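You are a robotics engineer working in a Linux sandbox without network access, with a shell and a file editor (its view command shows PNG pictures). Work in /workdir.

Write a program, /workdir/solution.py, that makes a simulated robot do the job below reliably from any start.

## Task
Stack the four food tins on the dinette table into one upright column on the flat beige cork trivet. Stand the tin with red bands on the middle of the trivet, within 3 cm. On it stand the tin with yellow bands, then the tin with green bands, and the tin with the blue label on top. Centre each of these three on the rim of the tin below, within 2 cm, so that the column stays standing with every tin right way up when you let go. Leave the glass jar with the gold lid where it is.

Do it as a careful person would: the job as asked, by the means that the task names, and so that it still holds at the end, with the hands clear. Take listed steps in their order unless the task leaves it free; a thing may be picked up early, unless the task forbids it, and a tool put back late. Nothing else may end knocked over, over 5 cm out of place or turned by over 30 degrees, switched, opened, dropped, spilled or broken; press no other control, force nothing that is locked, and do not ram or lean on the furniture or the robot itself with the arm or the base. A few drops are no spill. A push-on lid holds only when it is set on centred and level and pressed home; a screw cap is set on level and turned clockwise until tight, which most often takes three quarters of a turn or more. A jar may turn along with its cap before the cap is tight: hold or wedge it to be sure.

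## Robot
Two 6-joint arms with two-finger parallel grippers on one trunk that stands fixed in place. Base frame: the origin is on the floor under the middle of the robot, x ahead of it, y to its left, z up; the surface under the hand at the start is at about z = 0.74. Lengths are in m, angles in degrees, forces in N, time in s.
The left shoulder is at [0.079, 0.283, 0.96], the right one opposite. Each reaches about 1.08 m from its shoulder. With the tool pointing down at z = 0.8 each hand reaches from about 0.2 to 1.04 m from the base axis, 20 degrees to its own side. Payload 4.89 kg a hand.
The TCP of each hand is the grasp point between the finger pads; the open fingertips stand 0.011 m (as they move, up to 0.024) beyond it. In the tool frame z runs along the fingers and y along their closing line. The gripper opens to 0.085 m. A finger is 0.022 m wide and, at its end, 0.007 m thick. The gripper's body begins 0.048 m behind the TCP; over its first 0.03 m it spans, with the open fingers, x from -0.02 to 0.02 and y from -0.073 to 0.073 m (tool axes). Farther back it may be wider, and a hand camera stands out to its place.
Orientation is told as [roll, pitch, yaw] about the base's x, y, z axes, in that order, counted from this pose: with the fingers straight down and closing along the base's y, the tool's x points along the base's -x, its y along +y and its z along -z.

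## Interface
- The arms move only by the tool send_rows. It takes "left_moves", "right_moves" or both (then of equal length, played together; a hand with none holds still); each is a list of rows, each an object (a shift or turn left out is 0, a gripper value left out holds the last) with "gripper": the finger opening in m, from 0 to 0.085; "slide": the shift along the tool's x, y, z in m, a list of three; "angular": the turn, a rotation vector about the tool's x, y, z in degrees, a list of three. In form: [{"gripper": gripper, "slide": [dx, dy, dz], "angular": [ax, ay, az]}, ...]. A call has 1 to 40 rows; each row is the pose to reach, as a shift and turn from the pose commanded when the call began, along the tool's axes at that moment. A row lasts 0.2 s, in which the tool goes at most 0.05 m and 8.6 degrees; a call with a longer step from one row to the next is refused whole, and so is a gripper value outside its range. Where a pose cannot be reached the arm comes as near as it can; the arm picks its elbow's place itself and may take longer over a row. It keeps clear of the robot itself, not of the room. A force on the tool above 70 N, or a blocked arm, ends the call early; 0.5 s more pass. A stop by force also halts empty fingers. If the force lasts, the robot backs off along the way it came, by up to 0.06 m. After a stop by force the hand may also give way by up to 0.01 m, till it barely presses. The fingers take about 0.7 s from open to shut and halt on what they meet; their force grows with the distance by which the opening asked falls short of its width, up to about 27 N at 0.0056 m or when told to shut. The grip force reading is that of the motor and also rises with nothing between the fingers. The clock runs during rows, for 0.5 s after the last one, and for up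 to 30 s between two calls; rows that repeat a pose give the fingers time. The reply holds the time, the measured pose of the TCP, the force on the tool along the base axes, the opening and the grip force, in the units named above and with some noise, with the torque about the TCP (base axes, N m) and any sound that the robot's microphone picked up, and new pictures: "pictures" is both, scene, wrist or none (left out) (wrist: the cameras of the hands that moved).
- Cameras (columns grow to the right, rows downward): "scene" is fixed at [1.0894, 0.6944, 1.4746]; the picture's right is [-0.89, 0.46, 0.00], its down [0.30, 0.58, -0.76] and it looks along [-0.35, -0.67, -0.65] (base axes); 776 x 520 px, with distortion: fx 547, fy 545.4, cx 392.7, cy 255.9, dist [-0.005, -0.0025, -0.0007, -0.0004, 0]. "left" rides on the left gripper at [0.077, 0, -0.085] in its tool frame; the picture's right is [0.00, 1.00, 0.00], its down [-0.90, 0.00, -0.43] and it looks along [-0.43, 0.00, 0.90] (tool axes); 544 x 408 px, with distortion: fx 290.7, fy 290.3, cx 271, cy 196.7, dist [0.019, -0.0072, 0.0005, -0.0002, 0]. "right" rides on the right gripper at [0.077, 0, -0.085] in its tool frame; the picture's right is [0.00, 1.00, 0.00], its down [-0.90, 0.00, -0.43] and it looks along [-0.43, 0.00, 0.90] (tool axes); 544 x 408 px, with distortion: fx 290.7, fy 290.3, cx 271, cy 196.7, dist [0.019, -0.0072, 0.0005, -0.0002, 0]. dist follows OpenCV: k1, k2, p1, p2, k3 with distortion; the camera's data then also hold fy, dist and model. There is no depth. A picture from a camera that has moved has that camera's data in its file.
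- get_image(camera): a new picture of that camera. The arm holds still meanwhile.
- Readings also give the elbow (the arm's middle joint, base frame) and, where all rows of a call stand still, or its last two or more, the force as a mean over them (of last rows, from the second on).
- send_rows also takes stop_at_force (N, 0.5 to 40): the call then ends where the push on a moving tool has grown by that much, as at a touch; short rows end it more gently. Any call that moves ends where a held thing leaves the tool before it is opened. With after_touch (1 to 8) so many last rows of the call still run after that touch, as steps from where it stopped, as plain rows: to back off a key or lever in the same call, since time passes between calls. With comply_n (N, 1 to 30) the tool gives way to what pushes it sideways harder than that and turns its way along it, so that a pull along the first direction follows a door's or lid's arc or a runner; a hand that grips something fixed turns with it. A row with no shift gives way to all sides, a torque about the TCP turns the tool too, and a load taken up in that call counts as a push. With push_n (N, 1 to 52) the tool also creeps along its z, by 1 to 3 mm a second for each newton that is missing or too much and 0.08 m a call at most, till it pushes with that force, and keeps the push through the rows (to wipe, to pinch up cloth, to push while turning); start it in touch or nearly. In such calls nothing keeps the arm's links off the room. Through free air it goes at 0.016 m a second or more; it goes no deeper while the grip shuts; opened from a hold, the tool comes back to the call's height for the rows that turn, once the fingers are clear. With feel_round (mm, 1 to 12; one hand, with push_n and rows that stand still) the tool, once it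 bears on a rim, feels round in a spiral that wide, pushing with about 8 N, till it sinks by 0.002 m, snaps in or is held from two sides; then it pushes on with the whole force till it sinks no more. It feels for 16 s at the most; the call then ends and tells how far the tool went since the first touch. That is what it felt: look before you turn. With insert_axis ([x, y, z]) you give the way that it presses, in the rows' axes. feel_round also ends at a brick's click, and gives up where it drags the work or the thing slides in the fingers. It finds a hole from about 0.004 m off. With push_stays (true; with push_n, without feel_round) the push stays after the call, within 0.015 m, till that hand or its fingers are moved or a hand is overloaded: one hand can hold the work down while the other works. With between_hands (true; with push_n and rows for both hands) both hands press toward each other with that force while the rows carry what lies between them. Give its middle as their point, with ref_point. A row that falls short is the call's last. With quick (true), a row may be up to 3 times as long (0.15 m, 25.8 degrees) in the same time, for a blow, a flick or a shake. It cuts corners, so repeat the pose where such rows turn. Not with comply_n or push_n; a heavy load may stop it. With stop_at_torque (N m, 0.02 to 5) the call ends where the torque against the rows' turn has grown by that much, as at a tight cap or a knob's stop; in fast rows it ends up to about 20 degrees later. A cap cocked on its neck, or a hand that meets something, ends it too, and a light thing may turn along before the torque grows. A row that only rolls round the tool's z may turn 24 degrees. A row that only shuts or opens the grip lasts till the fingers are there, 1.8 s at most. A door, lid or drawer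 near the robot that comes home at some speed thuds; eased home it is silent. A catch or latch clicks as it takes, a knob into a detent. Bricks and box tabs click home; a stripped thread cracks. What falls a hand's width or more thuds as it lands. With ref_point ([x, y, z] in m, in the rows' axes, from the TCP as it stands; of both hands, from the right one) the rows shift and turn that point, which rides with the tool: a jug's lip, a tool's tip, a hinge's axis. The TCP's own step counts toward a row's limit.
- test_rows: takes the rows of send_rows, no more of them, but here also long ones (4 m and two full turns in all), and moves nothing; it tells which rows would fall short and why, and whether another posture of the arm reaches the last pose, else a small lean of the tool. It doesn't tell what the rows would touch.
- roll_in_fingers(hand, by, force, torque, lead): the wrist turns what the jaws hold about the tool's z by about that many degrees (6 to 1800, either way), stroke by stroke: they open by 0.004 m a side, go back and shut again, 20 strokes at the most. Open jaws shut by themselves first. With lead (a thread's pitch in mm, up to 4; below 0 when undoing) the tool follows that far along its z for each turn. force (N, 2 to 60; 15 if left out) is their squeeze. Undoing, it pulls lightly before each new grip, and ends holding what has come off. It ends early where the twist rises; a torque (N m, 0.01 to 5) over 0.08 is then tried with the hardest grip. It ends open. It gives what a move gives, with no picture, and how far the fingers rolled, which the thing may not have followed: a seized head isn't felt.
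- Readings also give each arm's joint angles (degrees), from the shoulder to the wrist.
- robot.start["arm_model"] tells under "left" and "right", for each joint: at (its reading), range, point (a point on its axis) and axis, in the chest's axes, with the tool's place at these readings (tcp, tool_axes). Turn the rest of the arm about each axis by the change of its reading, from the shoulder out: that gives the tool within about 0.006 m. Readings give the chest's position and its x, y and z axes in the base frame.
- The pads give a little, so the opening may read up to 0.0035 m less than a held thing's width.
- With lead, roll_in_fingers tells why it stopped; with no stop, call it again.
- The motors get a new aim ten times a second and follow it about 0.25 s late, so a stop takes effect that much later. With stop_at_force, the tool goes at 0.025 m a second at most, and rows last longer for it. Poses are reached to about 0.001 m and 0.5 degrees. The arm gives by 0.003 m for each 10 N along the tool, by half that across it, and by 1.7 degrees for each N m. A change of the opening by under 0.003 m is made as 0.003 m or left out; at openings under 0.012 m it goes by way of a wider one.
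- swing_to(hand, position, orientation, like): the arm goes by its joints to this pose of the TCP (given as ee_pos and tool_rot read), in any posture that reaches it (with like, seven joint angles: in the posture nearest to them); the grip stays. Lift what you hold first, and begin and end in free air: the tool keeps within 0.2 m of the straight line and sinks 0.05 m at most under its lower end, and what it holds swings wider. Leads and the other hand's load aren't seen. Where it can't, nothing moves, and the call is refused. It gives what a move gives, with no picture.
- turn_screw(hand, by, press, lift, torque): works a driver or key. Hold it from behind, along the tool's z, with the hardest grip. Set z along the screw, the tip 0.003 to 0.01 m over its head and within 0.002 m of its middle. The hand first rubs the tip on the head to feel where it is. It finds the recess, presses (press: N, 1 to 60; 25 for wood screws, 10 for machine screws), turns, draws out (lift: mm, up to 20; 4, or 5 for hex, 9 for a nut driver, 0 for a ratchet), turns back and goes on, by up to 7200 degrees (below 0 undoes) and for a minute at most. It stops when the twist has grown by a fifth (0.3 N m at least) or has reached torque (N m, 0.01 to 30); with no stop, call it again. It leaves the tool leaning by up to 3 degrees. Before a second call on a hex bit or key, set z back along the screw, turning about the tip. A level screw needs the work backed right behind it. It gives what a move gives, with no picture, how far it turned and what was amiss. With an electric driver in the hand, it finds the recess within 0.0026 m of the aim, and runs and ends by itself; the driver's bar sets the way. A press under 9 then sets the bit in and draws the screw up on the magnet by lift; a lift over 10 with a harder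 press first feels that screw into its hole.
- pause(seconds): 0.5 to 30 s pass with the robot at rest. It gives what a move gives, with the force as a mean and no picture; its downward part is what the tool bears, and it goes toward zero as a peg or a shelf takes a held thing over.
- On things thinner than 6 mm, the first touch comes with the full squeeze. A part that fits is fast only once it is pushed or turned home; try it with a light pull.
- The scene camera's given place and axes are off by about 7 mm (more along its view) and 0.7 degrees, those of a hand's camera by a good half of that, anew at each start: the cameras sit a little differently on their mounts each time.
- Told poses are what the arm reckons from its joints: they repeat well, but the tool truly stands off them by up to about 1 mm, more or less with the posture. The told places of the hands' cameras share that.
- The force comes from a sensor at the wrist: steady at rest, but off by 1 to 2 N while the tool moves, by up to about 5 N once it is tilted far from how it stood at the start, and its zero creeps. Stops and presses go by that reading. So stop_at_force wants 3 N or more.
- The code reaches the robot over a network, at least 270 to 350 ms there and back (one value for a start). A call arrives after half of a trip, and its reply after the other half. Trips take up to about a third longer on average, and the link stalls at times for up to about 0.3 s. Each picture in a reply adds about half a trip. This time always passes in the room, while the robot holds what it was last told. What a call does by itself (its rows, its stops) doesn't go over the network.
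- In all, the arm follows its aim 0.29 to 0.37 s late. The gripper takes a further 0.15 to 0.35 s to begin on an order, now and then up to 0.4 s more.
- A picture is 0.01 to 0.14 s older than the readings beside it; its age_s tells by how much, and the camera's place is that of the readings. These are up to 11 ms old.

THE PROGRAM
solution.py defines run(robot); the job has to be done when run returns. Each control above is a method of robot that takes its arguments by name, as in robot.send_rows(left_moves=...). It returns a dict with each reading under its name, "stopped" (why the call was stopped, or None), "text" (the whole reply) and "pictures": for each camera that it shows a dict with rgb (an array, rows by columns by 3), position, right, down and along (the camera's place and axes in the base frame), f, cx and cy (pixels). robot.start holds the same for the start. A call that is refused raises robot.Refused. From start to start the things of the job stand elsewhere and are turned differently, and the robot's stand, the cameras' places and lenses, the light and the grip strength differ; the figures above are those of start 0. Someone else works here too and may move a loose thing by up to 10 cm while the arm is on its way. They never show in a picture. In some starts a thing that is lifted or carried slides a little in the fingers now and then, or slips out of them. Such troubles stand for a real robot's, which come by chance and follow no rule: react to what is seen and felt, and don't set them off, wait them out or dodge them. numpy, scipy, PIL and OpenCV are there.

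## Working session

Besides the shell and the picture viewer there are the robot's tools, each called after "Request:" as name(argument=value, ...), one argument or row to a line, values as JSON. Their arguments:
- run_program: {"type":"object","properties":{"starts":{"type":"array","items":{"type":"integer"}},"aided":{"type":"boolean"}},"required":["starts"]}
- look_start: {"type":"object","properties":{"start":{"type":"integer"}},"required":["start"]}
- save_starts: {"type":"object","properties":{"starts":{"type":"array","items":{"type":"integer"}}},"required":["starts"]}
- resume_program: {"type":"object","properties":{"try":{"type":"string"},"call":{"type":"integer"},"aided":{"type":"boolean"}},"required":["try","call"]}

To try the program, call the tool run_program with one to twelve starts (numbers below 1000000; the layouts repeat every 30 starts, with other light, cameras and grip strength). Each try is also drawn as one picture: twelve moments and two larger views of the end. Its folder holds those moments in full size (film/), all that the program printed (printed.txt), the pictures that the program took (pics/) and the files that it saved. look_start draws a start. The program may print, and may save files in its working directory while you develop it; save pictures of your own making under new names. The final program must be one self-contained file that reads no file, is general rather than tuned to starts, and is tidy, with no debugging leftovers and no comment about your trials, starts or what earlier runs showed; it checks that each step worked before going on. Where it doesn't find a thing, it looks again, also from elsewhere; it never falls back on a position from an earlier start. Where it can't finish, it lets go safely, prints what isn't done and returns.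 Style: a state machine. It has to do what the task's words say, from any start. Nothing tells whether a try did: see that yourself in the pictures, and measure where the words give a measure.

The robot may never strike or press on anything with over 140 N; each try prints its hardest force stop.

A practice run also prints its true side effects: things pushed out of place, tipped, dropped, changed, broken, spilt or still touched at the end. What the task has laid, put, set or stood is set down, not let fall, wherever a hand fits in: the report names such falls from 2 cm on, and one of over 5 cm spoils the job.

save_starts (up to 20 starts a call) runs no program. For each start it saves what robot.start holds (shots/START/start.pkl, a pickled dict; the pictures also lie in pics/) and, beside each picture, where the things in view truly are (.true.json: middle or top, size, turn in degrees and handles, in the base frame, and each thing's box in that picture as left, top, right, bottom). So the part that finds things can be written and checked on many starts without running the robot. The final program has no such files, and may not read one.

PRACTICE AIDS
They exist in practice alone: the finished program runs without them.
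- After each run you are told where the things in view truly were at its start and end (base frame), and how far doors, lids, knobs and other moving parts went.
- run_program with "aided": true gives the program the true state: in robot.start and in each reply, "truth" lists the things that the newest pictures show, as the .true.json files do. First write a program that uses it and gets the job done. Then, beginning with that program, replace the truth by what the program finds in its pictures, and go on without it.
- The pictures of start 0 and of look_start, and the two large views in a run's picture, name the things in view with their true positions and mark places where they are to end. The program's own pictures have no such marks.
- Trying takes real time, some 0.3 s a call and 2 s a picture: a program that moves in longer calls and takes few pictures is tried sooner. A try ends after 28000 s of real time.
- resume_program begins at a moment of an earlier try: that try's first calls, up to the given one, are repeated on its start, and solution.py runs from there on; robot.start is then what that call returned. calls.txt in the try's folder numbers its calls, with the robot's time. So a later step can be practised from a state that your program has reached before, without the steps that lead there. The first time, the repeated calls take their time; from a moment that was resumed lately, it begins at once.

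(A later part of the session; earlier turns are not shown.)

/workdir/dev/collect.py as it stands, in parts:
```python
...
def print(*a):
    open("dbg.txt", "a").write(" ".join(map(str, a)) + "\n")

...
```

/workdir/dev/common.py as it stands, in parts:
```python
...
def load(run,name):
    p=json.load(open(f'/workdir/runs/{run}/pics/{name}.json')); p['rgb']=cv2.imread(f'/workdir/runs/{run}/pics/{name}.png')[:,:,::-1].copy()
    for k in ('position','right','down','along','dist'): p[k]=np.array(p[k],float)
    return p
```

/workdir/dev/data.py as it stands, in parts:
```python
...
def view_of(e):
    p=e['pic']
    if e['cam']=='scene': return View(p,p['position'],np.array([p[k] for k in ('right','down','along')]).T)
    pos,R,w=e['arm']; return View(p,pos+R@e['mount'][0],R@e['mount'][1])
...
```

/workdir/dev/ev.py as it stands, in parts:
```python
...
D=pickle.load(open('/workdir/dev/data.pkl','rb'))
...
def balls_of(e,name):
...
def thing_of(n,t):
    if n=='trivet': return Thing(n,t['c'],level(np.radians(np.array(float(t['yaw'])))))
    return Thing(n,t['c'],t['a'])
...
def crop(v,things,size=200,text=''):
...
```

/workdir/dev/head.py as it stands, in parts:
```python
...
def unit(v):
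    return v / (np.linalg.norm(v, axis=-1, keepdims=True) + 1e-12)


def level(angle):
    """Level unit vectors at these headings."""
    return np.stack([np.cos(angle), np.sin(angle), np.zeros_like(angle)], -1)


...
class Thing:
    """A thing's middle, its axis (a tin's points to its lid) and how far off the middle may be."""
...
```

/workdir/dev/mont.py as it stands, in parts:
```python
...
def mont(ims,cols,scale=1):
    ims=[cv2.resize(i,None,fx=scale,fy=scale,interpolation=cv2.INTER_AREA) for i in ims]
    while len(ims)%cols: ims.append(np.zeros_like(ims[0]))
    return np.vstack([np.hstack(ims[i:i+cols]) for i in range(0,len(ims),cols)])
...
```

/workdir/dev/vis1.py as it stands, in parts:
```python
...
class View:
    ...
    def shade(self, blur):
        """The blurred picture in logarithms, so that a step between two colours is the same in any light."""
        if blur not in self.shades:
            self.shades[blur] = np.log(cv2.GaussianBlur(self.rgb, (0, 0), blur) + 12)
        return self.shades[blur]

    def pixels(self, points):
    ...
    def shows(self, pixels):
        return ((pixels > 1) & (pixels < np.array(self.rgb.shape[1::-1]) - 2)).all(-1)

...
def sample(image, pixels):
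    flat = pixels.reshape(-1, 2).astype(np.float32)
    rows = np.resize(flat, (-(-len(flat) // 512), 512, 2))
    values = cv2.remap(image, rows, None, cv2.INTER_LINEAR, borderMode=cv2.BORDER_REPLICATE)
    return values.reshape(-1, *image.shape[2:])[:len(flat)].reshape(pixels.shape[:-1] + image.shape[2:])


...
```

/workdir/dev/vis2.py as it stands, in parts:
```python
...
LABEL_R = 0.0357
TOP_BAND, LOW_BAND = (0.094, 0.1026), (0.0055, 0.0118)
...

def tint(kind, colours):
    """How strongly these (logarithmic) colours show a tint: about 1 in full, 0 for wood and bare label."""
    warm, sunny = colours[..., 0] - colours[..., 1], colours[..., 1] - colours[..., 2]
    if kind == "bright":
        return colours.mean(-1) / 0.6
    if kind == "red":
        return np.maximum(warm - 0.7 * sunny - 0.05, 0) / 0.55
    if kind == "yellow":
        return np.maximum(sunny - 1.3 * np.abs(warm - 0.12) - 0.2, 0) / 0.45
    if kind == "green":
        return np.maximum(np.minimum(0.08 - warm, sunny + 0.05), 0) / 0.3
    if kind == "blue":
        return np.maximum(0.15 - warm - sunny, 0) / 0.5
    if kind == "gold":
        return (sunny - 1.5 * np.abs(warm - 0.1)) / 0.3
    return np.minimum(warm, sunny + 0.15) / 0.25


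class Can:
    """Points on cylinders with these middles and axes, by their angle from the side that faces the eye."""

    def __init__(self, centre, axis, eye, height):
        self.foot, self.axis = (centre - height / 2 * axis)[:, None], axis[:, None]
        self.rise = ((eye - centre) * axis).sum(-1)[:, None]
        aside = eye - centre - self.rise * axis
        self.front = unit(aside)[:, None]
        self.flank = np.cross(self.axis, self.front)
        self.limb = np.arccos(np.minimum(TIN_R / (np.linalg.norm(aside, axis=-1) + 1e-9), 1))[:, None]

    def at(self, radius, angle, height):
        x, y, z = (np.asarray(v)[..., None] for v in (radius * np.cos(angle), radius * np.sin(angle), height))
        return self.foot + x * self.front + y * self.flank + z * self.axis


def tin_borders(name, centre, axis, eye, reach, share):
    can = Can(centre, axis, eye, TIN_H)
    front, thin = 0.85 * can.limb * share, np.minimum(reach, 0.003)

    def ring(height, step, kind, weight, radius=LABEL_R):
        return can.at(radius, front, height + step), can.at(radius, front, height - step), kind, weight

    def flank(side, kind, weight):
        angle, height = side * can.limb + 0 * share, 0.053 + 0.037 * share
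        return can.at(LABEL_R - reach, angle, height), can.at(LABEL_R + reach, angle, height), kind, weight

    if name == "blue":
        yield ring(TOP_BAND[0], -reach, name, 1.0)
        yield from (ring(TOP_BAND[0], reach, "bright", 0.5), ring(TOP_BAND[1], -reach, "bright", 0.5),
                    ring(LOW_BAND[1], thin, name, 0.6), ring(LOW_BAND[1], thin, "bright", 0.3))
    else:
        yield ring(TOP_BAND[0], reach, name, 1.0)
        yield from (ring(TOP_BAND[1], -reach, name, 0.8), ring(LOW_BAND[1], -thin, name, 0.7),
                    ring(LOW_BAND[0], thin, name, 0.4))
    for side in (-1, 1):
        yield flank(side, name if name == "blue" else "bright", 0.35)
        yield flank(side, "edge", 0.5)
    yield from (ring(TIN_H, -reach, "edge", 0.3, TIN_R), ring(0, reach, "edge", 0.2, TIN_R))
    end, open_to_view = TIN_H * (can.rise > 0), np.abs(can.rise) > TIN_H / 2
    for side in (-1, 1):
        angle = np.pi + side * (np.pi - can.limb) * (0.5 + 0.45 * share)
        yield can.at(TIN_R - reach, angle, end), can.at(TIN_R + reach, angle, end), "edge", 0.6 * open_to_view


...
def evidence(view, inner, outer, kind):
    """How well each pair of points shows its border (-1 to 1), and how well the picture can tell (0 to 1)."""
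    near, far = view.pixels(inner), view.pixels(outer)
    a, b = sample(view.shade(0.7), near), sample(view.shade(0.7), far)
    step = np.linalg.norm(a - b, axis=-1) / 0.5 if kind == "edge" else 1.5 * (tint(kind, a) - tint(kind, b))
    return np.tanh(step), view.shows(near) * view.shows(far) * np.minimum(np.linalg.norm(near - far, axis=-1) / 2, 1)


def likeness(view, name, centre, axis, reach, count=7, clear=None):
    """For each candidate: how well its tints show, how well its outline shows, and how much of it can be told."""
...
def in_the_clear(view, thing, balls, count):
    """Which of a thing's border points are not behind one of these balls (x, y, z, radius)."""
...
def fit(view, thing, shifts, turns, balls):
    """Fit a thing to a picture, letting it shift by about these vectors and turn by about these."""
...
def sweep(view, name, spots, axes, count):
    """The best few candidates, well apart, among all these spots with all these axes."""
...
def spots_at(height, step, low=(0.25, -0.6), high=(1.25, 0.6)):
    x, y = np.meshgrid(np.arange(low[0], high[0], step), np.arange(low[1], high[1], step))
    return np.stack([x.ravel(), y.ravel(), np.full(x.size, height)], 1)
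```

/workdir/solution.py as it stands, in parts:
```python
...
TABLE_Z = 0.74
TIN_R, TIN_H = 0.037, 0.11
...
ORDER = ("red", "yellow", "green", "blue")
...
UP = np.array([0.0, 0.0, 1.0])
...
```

```bash
cd /workdir/dev && for f in common.py data.py ev.py ev1.py t3.py collect.py show.py mont.py; do echo "#### $f"; cat $f; done; ls /workdir /workdir/runs 2>/dev/null | head -50
```

```text
#### common.py
import json,pickle,numpy as np,cv2
def truth(s):
    T={}
    for c in ['scene','left','right']:
        for t in json.load(open(f'/workdir/shots/{s}/pics/000_{c}.true.json'))['things']: T.setdefault(t['name'],t)
    return T
def start(s): return pickle.load(open(f'/workdir/shots/{s}/start.pkl','rb'))
def load(run,name):
    p=json.load(open(f'/workdir/runs/{run}/pics/{name}.json')); p['rgb']=cv2.imread(f'/workdir/runs/{run}/pics/{name}.png')[:,:,::-1].copy()
    for k in ('position','right','down','along','dist'): p[k]=np.array(p[k],float)
    return p
#### data.py
import glob,os,json,pickle,numpy as np,cv2
from common import load,start,truth
exec(open('/workdir/dev/head.py').read()); exec(open('/workdir/dev/vis1.py').read())
NAMES = {"tomatoes tin": "red", "sweetcorn tin": "yellow", "pears tin": "green", "chowder tin": "blue", "cork trivet": "trivet","marmalade jar":"jar"}
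DOWN=np.diag([-1.,1,-1])
def build():
    D=[]
    for s in range(40):
        d=start(s); T={NAMES[n]:dict(c=np.array(t['centre']),a=UP,yaw=t['yaw']) for n,t in truth(s).items()}
        for c,p in d['pictures'].items():
            e=dict(id=f's{s}/{c}',src=s,cam=c,pic=p,T=T,held=None)
            if c!='scene':
                e['mount']=camera_mount(p); e['arm']=(np.array(d[c+'_ee_pos']),Rotation.from_euler('xyz',d[c+'_tool_rot'],degrees=True).as_matrix()@DOWN,d[c+'_grip_width'])
            D.append(e)
    for f in sorted(glob.glob('/workdir/runs/00[56]*/log.json')):
        run=f.split('/')[-2]; log=json.load(open(f))
        nums=sorted({os.path.basename(p)[:3] for p in glob.glob(f'/workdir/runs/{run}/pics/*.png')})
        assert len(nums)==len(log),(run,len(nums),len(log))
        M={c:camera_mount(load(run,'000_'+c)) for c in ('left','right')}
        for n,l in list(zip(nums,log))[1:]:
            T={}
            yaw={NAMES[t['name']]:t['yaw'] for t in l['truth']}
            for k,(c,a,tilt) in l['things'].items():
                a=np.array(a)
                if tilt<3: a=UP
                elif not(tilt>87 and abs(a[2])<.1): a=None
                T[k]=dict(c=np.array(c),a=a,yaw=yaw.get(k))
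            for c in l['cams']:
                e=dict(id=f'{run}/{n}_{c}',src=run,cam=c,pic=load(run,f'{n}_{c}'),T=T,held=l['held'],arms=l['arms'])
                if c!='scene': e['mount']=M[c]; a=l['arms'][c]; e['arm']=(np.array(a[0]),np.array(a[1]),a[2])
                D.append(e)
    pickle.dump(D,open('/workdir/dev/data.pkl','wb'))
def view_of(e):
    p=e['pic']
    if e['cam']=='scene': return View(p,p['position'],np.array([p[k] for k in ('right','down','along')]).T)
    pos,R,w=e['arm']; return View(p,pos+R@e['mount'][0],R@e['mount'][1])
if __name__=='__main__':
    build(); D=pickle.load(open('/workdir/dev/data.pkl','rb')); print(len(D))
    M=np.array([np.r_[(e['mount'][0]-CAMERA_AT)*1e3,Rotation.from_matrix(e['mount'][1]@CAMERA_AXES.T).as_rotvec(degrees=True)@CAMERA_AXES[:,2]] for e in D[:120] if 'mount' in e]); print(M.mean(0),M.std(0),np.abs(M).max(0))
#### ev.py
from data import *
exec(open('/workdir/dev/vis2.py').read()); exec(open('/workdir/dev/motion.py').read())
D=pickle.load(open('/workdir/dev/data.pkl','rb'))
class R0: start=start(0)
ARM={s:Arm(R0,s) for s in('left','right')}
def balls_of(e,name):
    B=[np.zeros((0,4))]
    for n,t in e['T'].items():
        if n not in(name,'trivet'):
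            a=UP if t['a'] is None else t['a']
            B+= [np.r_[t['c']+k*a,.038][None] for k in(-.03,0,.03)]
    arms=e.get('arms') or ({e['cam']:e['arm']} if 'arm' in e else {})
    for s,(p,Rm,w) in arms.items():
        Rm=np.array(Rm); pose=np.r_[p,heading_of(Rm[:,1])-np.pi/2,np.arctan2(-Rm[2,0],-Rm[2,2])]
        c,r,_=ARM[s].body(pose); b=np.c_[c,r]
        if s==e['cam']: b=b[:8]
        B.append(b)
    return np.vstack(B)
def thing_of(n,t):
    if n=='trivet': return Thing(n,t['c'],level(np.radians(np.array(float(t['yaw'])))))
    return Thing(n,t['c'],t['a'])
from mont import mont
def crop(v,things,size=200,text=''):
    th=things[0]; px=v.pixels(th.centre); r=.085/v.pixel_size(th.centre); k=size/(2*r)
    M=np.array([[k,0,size/2-k*px[0]],[0,k,size/2-k*px[1]]])
    im=cv2.warpAffine(v.rgb[:,:,::-1].astype(np.uint8),M,(size,size),flags=cv2.INTER_CUBIC)
    for th,col in zip(things,[(0,255,0),(255,0,255)]):
        for a,b,kind,w in borders(v,th.name,th.centre[None],th.axis[None],0.0,7):
            if np.max(w)>0:
                for p in v.pixels(a[0]): im[tuple(np.clip(np.round(M@np.r_[p,1]).astype(int)[::-1],0,size-1))]=col
    cv2.putText(im,text,(2,12),0,.4,(255,255,255),1); return im
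#### ev1.py
from ev import *
import time,sys
from multiprocessing import Pool
def job(i):
    e=D[i]; v=view_of(e); rng=np.random.default_rng(i); out=[]
    for n,t in e['T'].items():
        if t['a'] is None or (n=='trivet' and t['yaw'] is None): continue
        th=thing_of(n,t); B=balls_of(e,n)
        told=likeness(v,n,th.centre[None],th.axis[None],.004,9,in_the_clear(v,th,B,9))[2][0]
        if told<.2: continue
        sp=.012 if e['cam']=='scene' else .006
        g=Thing(n,th.centre+np.r_[rng.normal(0,.004,2),0],th.axis)
        s=fit(v,g,sp*np.eye(3)[:2],[] if th.on_end else [.08*UP],B)
        far=Thing(n,th.centre+.07*level(rng.uniform(0,6.3)),th.axis); f=fit(v,far,sp*np.eye(3)[:2],[] if th.on_end else [.08*UP],B)
        err=s.thing.centre-th.centre; d=unit((th.centre-v.position)*[1,1,0])
        out.append((i,n,e['cam']=='scene',th.on_end,np.linalg.norm(th.centre-v.position),err@d,np.cross(d,err)[2],s.tints,s.outline,s.told,f.tints,f.outline,f.told))
    return out
if __name__=='__main__':
    t=time.time()
    with Pool(2) as p: R=sum(p.map(job,range(0,len(D),int(sys.argv[1]))),[])
    pickle.dump(R,open('ev1.pkl','wb')); print(time.time()-t,len(R))
    def rep(lbl,r):
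        if not r: return
        a=np.array([x[4:] for x in r]); e=np.hypot(a[:,1],a[:,2])*1e3; P=lambda v,q:' '.join(f'{x:.2f}' for x in np.percentile(v,q))
        ok=a[:,8]>.3
        print(f'{lbl:18s} n={len(r):3d} bias {np.median(a[:,1])*1e3:5.1f} err50/90/99 {P(e,[50,90,99])} tints {P(a[:,3],[2,10,50])} outl {P(a[:,4],[2,10,50])} | false tints {P(a[ok,6],[50,95,100])} outl {P(a[ok,7],[50,95])}')
    for n in ORDER+('trivet','jar'):
        rep(n+' scene',[x for x in R if x[1]==n and x[2] and x[9]>.35])
        rep(n+' far',[x for x in R if x[1]==n and not x[2] and x[4]>.3 and x[9]>.35])
        rep(n+' near',[x for x in R if x[1]==n and not x[2] and x[4]<.3 and x[9]>.35])
#### t3.py
from ev import *
R=pickle.load(open('ev1.pkl','rb')); r=[x for x in R if x[2] and x[1] in ORDER and x[9]>.35 and x[7]<.25]; print(len(r))
ims=[]
for x in r[::len(r)//18][:18]:
    i,n=x[:2]; e=D[i]; v=view_of(e); th=thing_of(n,e['T'][n]); d=unit((th.centre-v.position)*[1,1,0])
    f=Thing(n,th.centre+x[5]*d+x[6]*np.cross(UP,d),th.axis)
    sp=spots_at(th.centre[2],.001,th.centre[:2]-.035,th.centre[:2]+.035); t,o,_=likeness(v,n,sp,np.tile(th.axis,(len(sp),1)),.003,7); k=(.6*t+.4*o).argmax()
    ims.append(crop(v,[f],220,f'{n} {x[7]:.2f} {x[8]:.2f} best {t[k]:.2f} {o[k]:.2f} {np.linalg.norm(sp[k]-f.centre)*1e3:.0f}'))
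cv2.imwrite('a.png',mont(ims,6))
#### collect.py

import json
NAMES = {"tomatoes tin": "red", "sweetcorn tin": "yellow", "pears tin": "green", "chowder tin": "blue", "cork trivet": "trivet"}

def print(*a):
    open("dbg.txt", "a").write(" ".join(map(str, a)) + "\n")

def run(robot):
    arms = [Arm(robot, s) for s in ("left", "right")]
    things, log, tilts = {}, [], {}
    rng = np.random.default_rng(int(robot.start["left_ee_pos"][0] * 1e4))
    def see(r, held=None):
        for t in r.get("truth") or []:
            n = NAMES.get(t["name"], "jar")
            things.setdefault(n, Thing(n, None)).centre = np.array(t["centre"]); tilts[n] = t["tilt"]
        if r.get("pictures"):
            log.append(dict(t=r["t"], cams={c: list(p["position"]) for c, p in r["pictures"].items()}, held=held, truth=r.get("truth"),
                            things={n: [list(t.centre), list(t.axis), tilts[n]] for n, t in things.items()},
                            arms={a.side: [list(a.position), a.axes.tolist(), a.width] for a in arms}))
            json.dump(log, open("log.json", "w"))
    def obst(*skip):
        return [c for n, t in things.items() if n not in skip for c in t.cylinders()]
    def tell(what, arm, r, held=None):
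        see(r, held)
        print(f"{r['t']:.1f} {what} {arm.side} stop={r['stopped'] and r['stopped'][:70]} w={arm.width} F={r[arm.side+'_contact_force']}", held and (tilts[held], np.round(arm.axes.T @ (things[held].centre - arm.position), 3)))
    def go(arm, goal, load=None, skip=(), held=None, **kw):
        path = arm.route(goal, obst(*skip), load, lambda m, f: 6 * (f - TABLE_Z))
        if path is None: raise SystemError("no route")
        r = arm.follow(path, 0.04 if load is None else 0.03, **kw); tell("go", arm, r, held)
        if r["stopped"]: raise SystemError("stopped")
    def park(arm, **kw):
        p = np.array([0.45, np.sign(arm.base[1]) * 0.45, 1.24])
        go(arm, np.r_[p, heading_of(things["trivet"].centre - p), np.radians(38)], **kw)
    last = [None]
    def transfer(name, goals):
        tin, best = things[name], None
        for goal in goals:
            for arm in arms:
                (c1, p1), (c2, p2) = arm.holds(tin, obst(name)), arm.holds(goal, obst(name))
                c = c1 + c2 + 0.2 * (SLANTS - 0.35) ** 2
                k = c.argmin()
                if best is None or c[k] < best[0]: best = c[k], arm, p1[k], p2[k], goal, SLANTS[k]
        c, arm, pick, place, goal, slant = best
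        print(name, round(c, 2), arm.side, np.degrees(slant), np.degrees(pick[3:]), np.degrees(place[3:]))
        if c > BLOCKED: return False
        if last[0] not in (None, arm): park(last[0], pictures="both")
        last[0] = arm
        was = tin.centre.copy()
        go(arm, shifted(pick, BACK_OFF), pictures="both")
        if apart(was, tin.centre) > 0.003: print("MOVED"); return transfer(name, goals)
        tell("down", arm, arm.follow(pick, 0.02))
        tell("grip", arm, arm.grip(0.0))
        load = Load(arm.axes.T @ (tin.centre - arm.position), arm.axes.T @ tin.axis)
        tell("lift", arm, arm.follow(shifted(pick, up=LIFT), 0.015, pictures="wrist"), name)
        tin.axis = goal.axis
        go(arm, shifted(place, up=0.025), load, (name,), name, pictures="both")
        tell("set", arm, arm.follow(shifted(place, up=-0.01), 0.0015, stop_at_force=4), name)
        tell("open", arm, arm.grip(OPEN))
        tell("back", arm, arm.follow(shifted(arm.pose, BACK_OFF), 0.02, pictures="both"))
        print("   now", tin.centre - goal.centre, tilts[name])
        return True
    see(robot.start)
    try:
        for a in arms: park(a, pictures="both")
        order = list(rng.permutation(ORDER))
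        for name in order[:3]:
            c = things[name].centre
            goals = [Thing(name, np.r_[c[:2], TABLE_Z + 0.0355], level(a)) for a in rng.uniform(0, 6.3, 3)]
            goals = [g for g in goals if all(np.hypot(x - a, y - b) > r + q + 0.005 for x, y, _, _, r in g.cylinders() for a, b, _, _, q in obst(name))]
            if goals: transfer(name, goals)
        if last[0]: park(last[0], pictures="both")
        for name in order[:2]:
            if not things[name].upright: transfer(name, [Thing(name, np.r_[things[name].centre[:2], TABLE_Z + 0.055])])
        below = things["trivet"]
        for name in order[:2] + order[3:]:
            if things[name].upright and transfer(name, [Thing(name, np.r_[below.centre[:2], below.top + 0.055])]): below = things[name]
        park(last[0], pictures="both")
    except SystemError as e:
        print("END", e)
        for a in arms: a.grip(OPEN); tell("end", a, a.follow(shifted(a.pose, 0.05), 0.03, pictures="both"))
#### show.py
import sys,cv2,numpy as np
from mont import mont
run=sys.argv[1]; cols=int(sys.argv[2]); sc=float(sys.argv[3])
ims=[]
for n in sys.argv[4:]:
    im=cv2.imread(f'/workdir/runs/{run}/pics/{n}.png')
    if im.shape[1]!=544: im=cv2.resize(im,(608,408),interpolation=cv2.INTER_AREA)[:,32:576].copy()
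    cv2.putText(im,n,(5,20),0,0.6,(0,255,0),2); ims.append(im)
cv2.imwrite('/workdir/dev/a.png',mont(ims,cols,sc))
#### mont.py
import pickle,cv2,numpy as np,sys,json
def mont(ims,cols,scale=1):
    ims=[cv2.resize(i,None,fx=scale,fy=scale,interpolation=cv2.INTER_AREA) for i in ims]
    while len(ims)%cols: ims.append(np.zeros_like(ims[0]))
    return np.vstack([np.hstack(ims[i:i+cols]) for i in range(0,len(ims),cols)])
if __name__=='__main__':
    for k in range(0,30,6):
        ims=[]
        for s in range(k,k+6):
            d=pickle.load(open(f'shots/{s}/start.pkl','rb'))
            im=d['pictures']['scene']['rgb'][:,:,::-1].copy()
            cv2.putText(im,str(s),(10,30),0,1,(0,255,0),2)
            ims.append(im)
        cv2.imwrite(f'dev/m{k}.png',mont(ims,2,1))
/workdir:
dev
pics
runs
shots
solution.py
start0

/workdir/runs:
003_start5
004_start5
005_start6
006_start10
006_start13
006_start15
006_start22
006_start23
006_start26
006_start33
006_start39
006_start7
006_start8
```

View /workdir/dev/a.png

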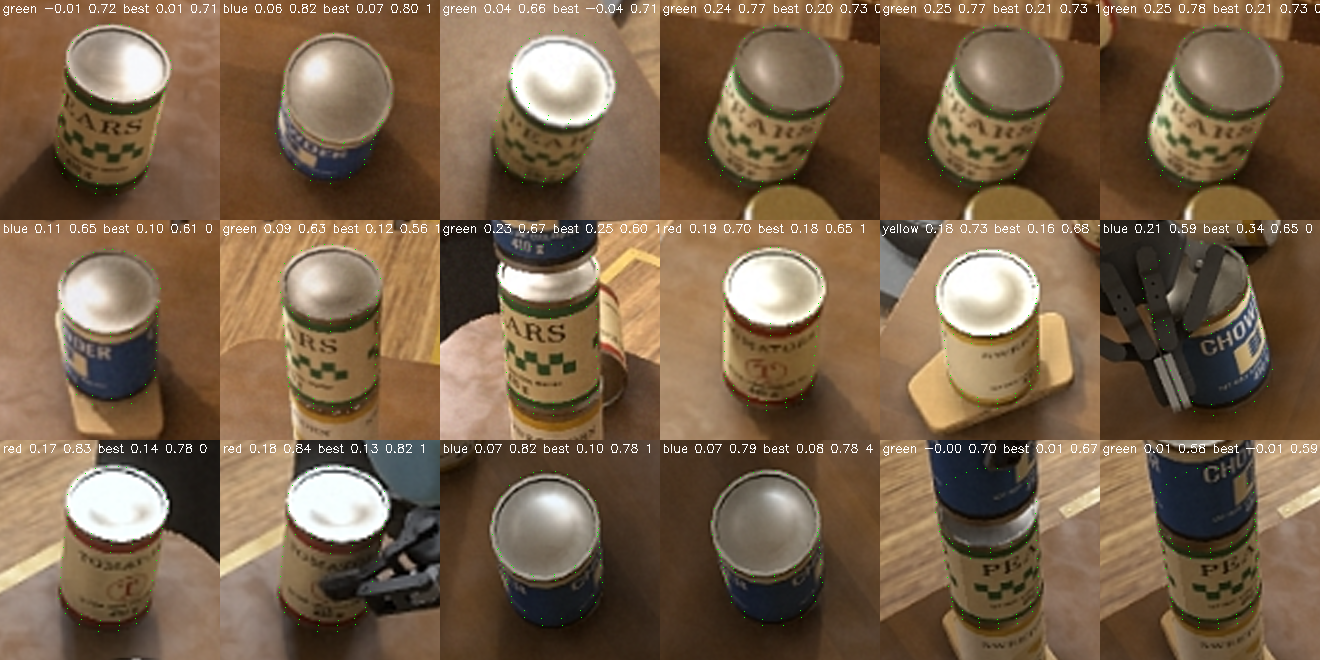

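View /workdir/dev/m0.png

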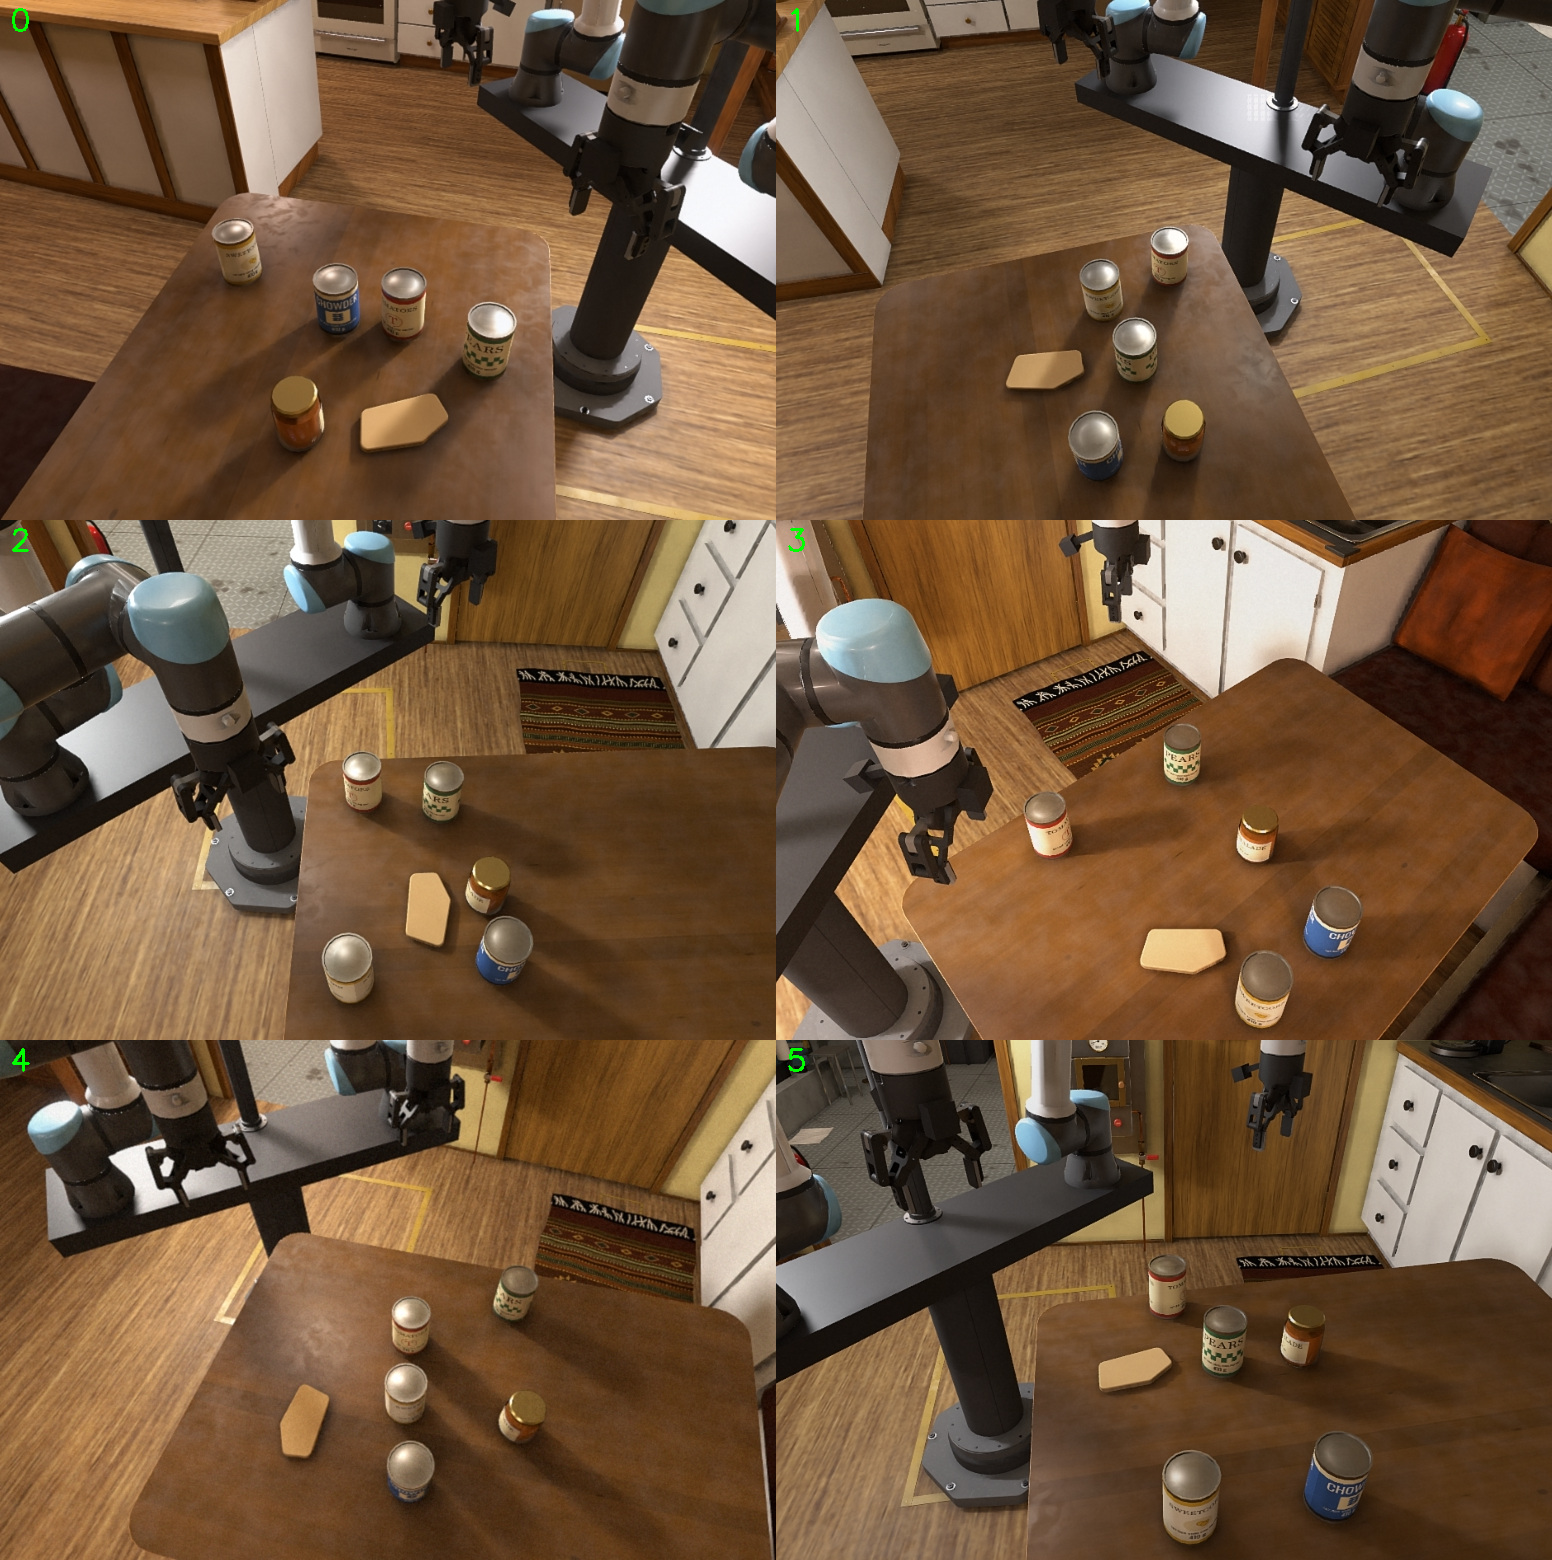

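```bash
cd /workdir/dev && cat > t4.py <<'EOF'
from ev import *
R=pickle.load(open('ev1.pkl','rb'))
import collections
S=collections.defaultdict(list)
HS=np.arange(-0.006,0.1161,0.002)
for x in R:
    i,n=x[:2]
    if n not in ORDER or x[9]<.6: continue
    e=D[i]; v=view_of(e); th=thing_of(n,e['T'][n]); d=unit((th.centre-v.position)*[1,1,0])
    c=th.centre+x[5]*d+x[6]*np.cross(UP,d)
    can=Can(c[None],th.axis[None],v.position,TIN_H)
    ang=(0.75*can.limb*np.linspace(-1,1,9))
    P=np.stack([can.at(LABEL_R,ang,h+0*ang)[0] for h in HS])
    px=v.pixels(P)
    if not v.shows(px).all(): continue
    ppm=np.linalg.norm(px[-1,4]-px[0,4])/122
    if ppm<.15: continue
    col=sample(np.log(cv2.GaussianBlur(v.rgb,(0,0),.6)+6),px)
    ref=np.median(col[(HS>.084)&(HS<.091)],0) if n!='blue' else np.median(col[(HS>.084)&(HS<.091)],0)
    rel=np.median(col-ref,1)
    cat='scene' if x[2] else 'far' if x[4]>.3 else 'near'
    S[n,cat].append(np.c_[rel.mean(-1),rel[:,0]-rel[:,1],rel[:,1]-rel[:,2]])
W=330;H=250
ims=[]
for n in ORDER:
  for cat in('scene','far','near'):
    a=np.array(S[n,cat]); im=np.full((H,440,3),255,np.uint8)
    X=((HS+.006)/.122*430+5).astype(int)
    cv2.line(im,(0,H//2),(440,H//2),(200,200,200))
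    for y in(-1,-.5,.5,1): cv2.line(im,(0,int(H/2-y*90)),(440,int(H/2-y*90)),(230,230,230))
    for h in (0,.0055,.0118,.094,.1026,.11): cv2.line(im,(int((h+.006)/.122*430+5),0),(int((h+.006)/.122*430+5),H),(200,200,200))
    for k,colr in enumerate([(0,0,0),(0,0,255),(0,170,200)]):
        for q,t in((10,1),(50,2),(90,1)):
            cv2.polylines(im,[np.c_[X,H/2-90*np.percentile(a[:,:,k],q,axis=0)].astype(np.int32)],False,colr,t,cv2.LINE_AA)
    cv2.putText(im,f'{n} {cat} {len(a)}',(120,15),0,.5,(0,0,0)); ims.append(im)
cv2.imwrite('a.png',mont(ims,3))
EOF
python3 t4.py
```

```text
(no output)
```

View /workdir/dev/a.png

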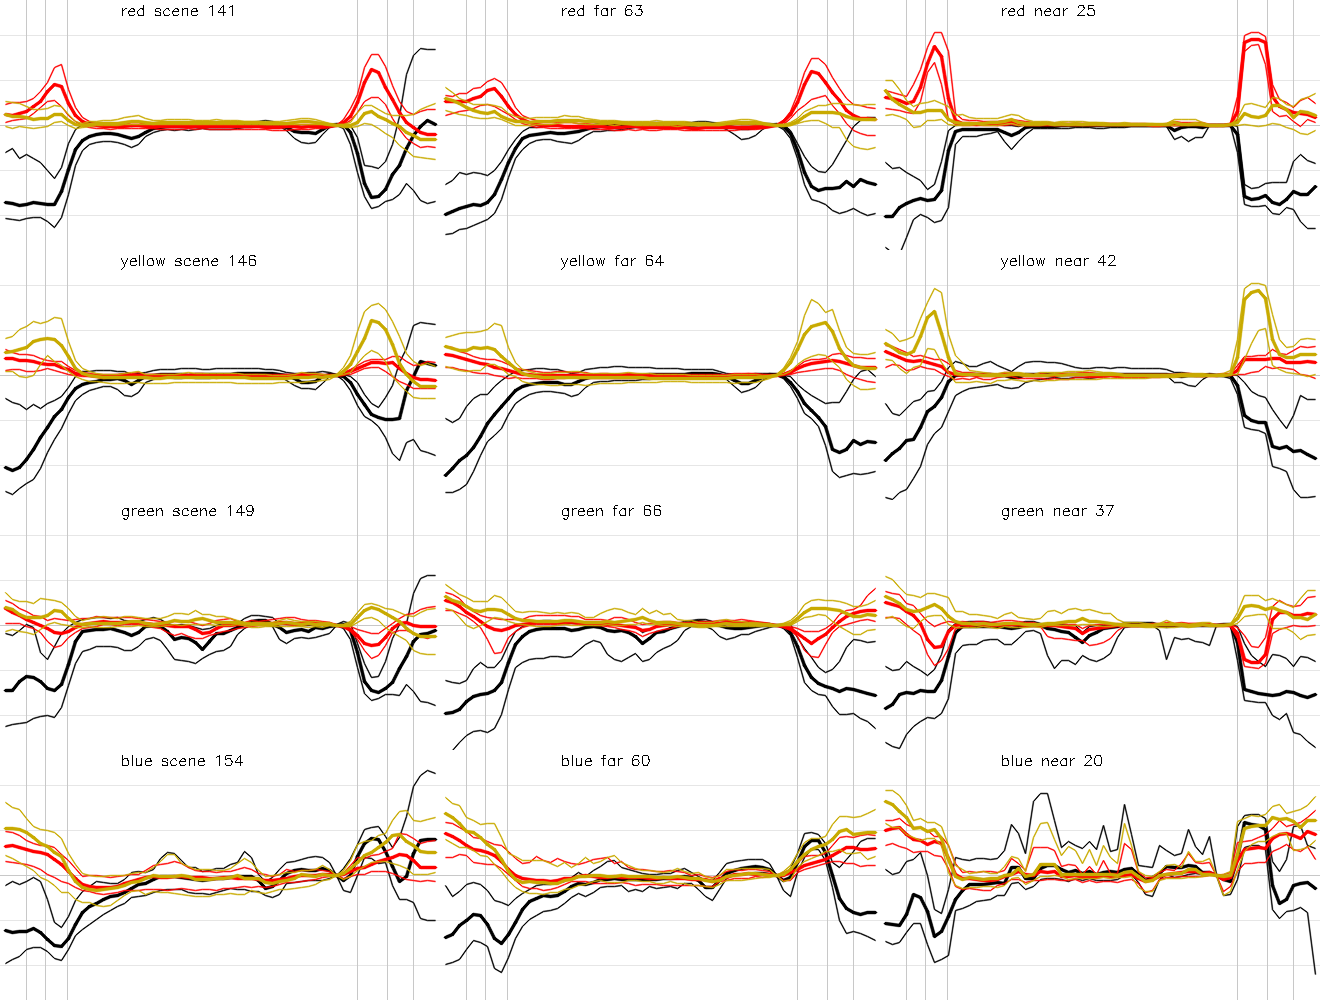

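```bash
cd /workdir/dev && python3 - <<'EOF'
s=open('vis2.py').read()
a=s.index('def tint('); b=s.index('class Can')
s=s[:a]+'''# How a tint differs from its surroundings, in (red over green, green over blue).
TINTS = {"red": (0.36, 0.05), "yellow": (0.07, 0.36), "green": (-0.16, 0.13), "blue": (-0.2, -0.26),
         "gold": (-0.03, 0.25), "orange": (0.25, 0.2)}


def strength(kind, step):
    """How strongly a step between two (logarithmic) colours is of this kind: about 1 when it clearly is."""
    if kind == "edge":
        return np.linalg.norm(step, axis=-1) / 0.5
    if kind == "bright":
        return step.mean(-1) / 0.4
    warm, sunny = step[..., 0] - step[..., 1], step[..., 1] - step[..., 2]
    u, v = TINTS[kind]
    return np.maximum((warm * u + sunny * v - 0.7 * np.abs(warm * v - sunny * u)) / (u * u + v * v), -0.25)


'''+s[b:]
s=s.replace('''    a, b = sample(view.shade(0.7), near), sample(view.shade(0.7), far)
    step = np.linalg.norm(a - b, axis=-1) / 0.5 if kind == "edge" else 1.5 * (tint(kind, a) - tint(kind, b))
    return np.tanh(step), view''','''    step = sample(view.shade(0.7), near) - sample(view.shade(0.7), far)
    return np.tanh(strength(kind, step)), view''')
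a=s.index('    if name == "blue":\n        yield ring'); b=s.index('    yield from (ring(TIN_H, -reach')
s=s[:a]+'''    if name == "blue":
        yield from (ring(TOP_BAND[0], -reach, name, 1.0), ring(TOP_BAND[0], reach, "bright", 0.4),
                    ring(TOP_BAND[1], -reach, "bright", 0.2), ring(LOW_BAND[1], reach, name, 0.7),
                    ring(LOW_BAND[1], thin, "bright", 0.3))
    else:
        yield from (ring(TOP_BAND[0], reach, name, 1.0), ring(TOP_BAND[0], -reach, "bright", 0.3),
                    ring(TOP_BAND[1], -reach, name, 0.8), ring(LOW_BAND[1], -thin, name, 0.6),
                    ring(LOW_BAND[1], thin, "bright", 0.3), ring(LOW_BAND[0], thin, name, 0.4))
    for side in (-1, 1):
        yield flank(side, name if name == "blue" else "bright", 0.5 if name == "blue" else 0.15)
        yield flank(side, "edge", 0.5)
'''+s[b:]
open('vis2.py','w').write(s)
s=open('vis1.py').read()
s=s.replace("(0, 0), blur) + 12)","(0, 0), blur) + 8)")
open('vis1.py','w').write(s)
EOF
cat > ev2.py <<'EOF'
from ev import *
import time,sys
from multiprocessing import Pool
RING=level(np.radians(np.arange(0,360,12.)))
def job(i):
    e=D[i]; v=view_of(e); out=[]
    for n in NAMESET:
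        t=e['T'].get(n)
        if t is None or t['a'] is None or (n=='trivet' and t['yaw'] is None): continue
        th=thing_of(n,t); B=balls_of(e,n)
        told=likeness(v,n,th.centre[None],th.axis[None],.004,9,in_the_clear(v,th,B,9))[2][0]
        t0=time.time()
        if n=='trivet': C=sweep(v,n,spots_at(TABLE_Z+.006,.008),RING,3)
        else: C=sweep(v,n,spots_at(TABLE_Z+(.05 if n=='jar' else .055),.004),UP[None],3)
        if LY and n in ORDER: C+=sweep(v,n,spots_at(TABLE_Z+.0355,.006),RING,3)+sweep(v,n,spots_at(TABLE_Z+.055,.004),-UP[None],1)
        t1=time.time()
        F=[fit(v,c,.004*np.eye(3)[:2],[] if c.on_end else [.1*UP],B) for c in C]
        on_table=th.centre[2]<.8 and e['held']!=n
        for f in F:
            d=np.linalg.norm(f.thing.centre-th.centre); ray=unit(th.centre-v.position); off=np.linalg.norm(np.cross(unit(f.thing.centre-v.position),ray))*np.linalg.norm(th.centre-v.position)
            out.append(dict(i=i,n=n,scene=e['cam']=='scene',told=told,on=on_table,d=d,off=off,dot=f.thing.axis@th.axis,f=f.thing.centre,ax=f.thing.axis,t=f.tints,o=f.outline,ft=f.told,dist=np.linalg.norm(th.centre-v.position),lying=not th.on_end and n in ORDER,dt=(t1-t0,time.time()-t1)))
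    return out
NAMESET=sys.argv[3].split(',') if len(sys.argv)>3 else ORDER+('trivet','jar'); LY=int(sys.argv[2])
def report(R):
    import collections
    G=collections.defaultdict(list)
    for r in R: G[r['i'],r['n']].append(r)
    P=lambda v,q:' '.join(f'{x:.2f}' for x in np.percentile(v,q)) if len(v) else '-'
    sc=lambda r:.6*r['t']+.4*r['o']
    for n in NAMESET:
      for lying in (False,True):
        for cat in('scene','far','near'):
            T=[];F=[];hit=[]
            for (i,m),rs in G.items():
                r0=rs[0]
                if m!=n or cat!=('scene' if r0['scene'] else 'far' if r0['dist']>.3 else 'near') or r0['lying']!=lying: continue
                good=[sc(r) for r in rs if r['d']<(.04 if r0['scene'] else .02) and r['dot']>.9]; bad=[sc(r) for r in rs if r['off']>.07]
                if bad: F.append(max(bad))
                if r0['told']>.6 and r0['on'] and (LY or not lying):
                    T.append(max(good+[0])); hit.append(bool(good) and max(good)>=max(map(sc,rs)))
            if T: print(f'{n:7s}{cat:6s}{"lying" if lying else "":6s} n={len(T):3d} first {np.mean(hit):.2f} true {P(T,[2,10,50])} false {P(F,[50,90,98,100])}')
if __name__=='__main__':
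    t=time.time()
    with Pool(2) as p: R=sum(p.map(job,range(0,len(D),int(sys.argv[1])),4),[])
    pickle.dump(R,open('ev2.pkl','wb')); print(time.time()-t,len(R),np.mean([r['dt'] for r in R],0))
    report(R)
EOF
export OMP_NUM_THREADS=1 OPENBLAS_NUM_THREADS=1; python3 ev2.py 4 0
```

```text
156.76760816574097 3246 [0.16982887 0.10903448]
red    scene        n= 41 first 1.00 true 0.48 0.52 0.63 false 0.30 0.35 0.40 0.43
red    far          n= 29 first 1.00 true 0.44 0.48 0.64 false 0.29 0.35 0.38 0.38
red    near         n=  2 first 1.00 true 0.71 0.71 0.73 false 0.23 0.33 0.41 0.45
yellow scene        n= 45 first 1.00 true 0.45 0.49 0.61 false 0.39 0.47 0.49 0.49
yellow far          n= 29 first 0.97 true 0.36 0.48 0.61 false 0.36 0.44 0.52 0.53
yellow near         n=  5 first 1.00 true 0.46 0.46 0.49 false 0.35 0.47 0.52 0.54
green  scene        n= 51 first 1.00 true 0.38 0.45 0.59 false 0.28 0.32 0.38 0.44
green  far          n= 30 first 1.00 true 0.42 0.43 0.56 false 0.27 0.32 0.38 0.46
green  near         n=  5 first 1.00 true 0.43 0.44 0.66 false 0.19 0.27 0.29 0.30
blue   scene        n= 59 first 0.98 true 0.50 0.52 0.65 false 0.40 0.54 0.59 0.59
blue   far          n= 27 first 1.00 true 0.47 0.57 0.75 false 0.39 0.60 0.65 0.66
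blue   near         n=  7 first 1.00 true 0.75 0.75 0.77 false 0.36 0.46 0.48 0.48
trivet scene        n= 67 first 0.90 true 0.00 0.73 0.91 false 0.62 0.73 0.80 0.82
trivet far          n= 39 first 0.85 true 0.00 0.00 0.93 false 0.65 0.75 0.81 0.82
trivet near         n=  5 first 0.60 true 0.00 0.00 0.82 false 0.50 0.64 0.69 0.71
jar    scene        n= 73 first 0.99 true 0.44 0.46 0.52 false 0.40 0.47 0.49 0.50
jar    far          n= 32 first 0.69 true 0.00 0.03 0.43 false 0.41 0.51 0.57 0.58
jar    near         n=  4 first 1.00 true 0.39 0.41 0.46 false 0.35 0.45 0.56 0.59
```

```bash
cd /workdir/dev && cat > t5.py <<'EOF'
from ev import *
import sys
R=pickle.load(open('ev2.pkl','rb')); sc=lambda r:.6*r['t']+.4*r['o']
ims=[]
for n in sys.argv[1].split(','):
    rs=sorted([r for r in R if r['n']==n and r['off']>.07],key=lambda r:-sc(r)); seen=set(); k=0
    for r in rs:
        if (D[r['i']]['src'],D[r['i']]['cam']) in seen: continue
        seen.add((D[r['i']]['src'],D[r['i']]['cam']))
        ims.append(crop(view_of(D[r['i']]),[Thing(n,r['f'],r['ax'])],180,f"{n} {r['t']:.2f} {r['o']:.2f} {r['ft']:.1f} {r['f'][0]:.1f},{r['f'][1]:.1f}")); k+=1
        if k==8: break
import collections
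G=collections.defaultdict(list)
for r in R: G[r['i'],r['n']].append(r)
for n in sys.argv[2].split(','):
    L=[]
    for (i,m),rs in G.items():
        r0=rs[0]
        if m==n and r0['told']>.6 and r0['on'] and not r0['lying']:
            good=[sc(r) for r in rs if r['d']<(.04 if r0['scene'] else .02) and r['dot']>.9]
            L.append((max(good+[0]),i,min(rs,key=lambda r:r['d'])))
    for s,i,r in sorted(L,key=lambda x:x[0])[:8]:
        ims.append(crop(view_of(D[i]),[thing_of(n,D[i]['T'][n]),Thing(n,r['f'],r['ax'])],180,f"T {n} {r['t']:.2f} {r['o']:.2f} d{r['d']*1e3:.0f} {r['dot']:.1f}"))
cv2.imwrite('a.png',mont(ims,8))
EOF
python3 t5.py yellow,blue,trivet,jar trivet,jar
```

```text
(no output)
```

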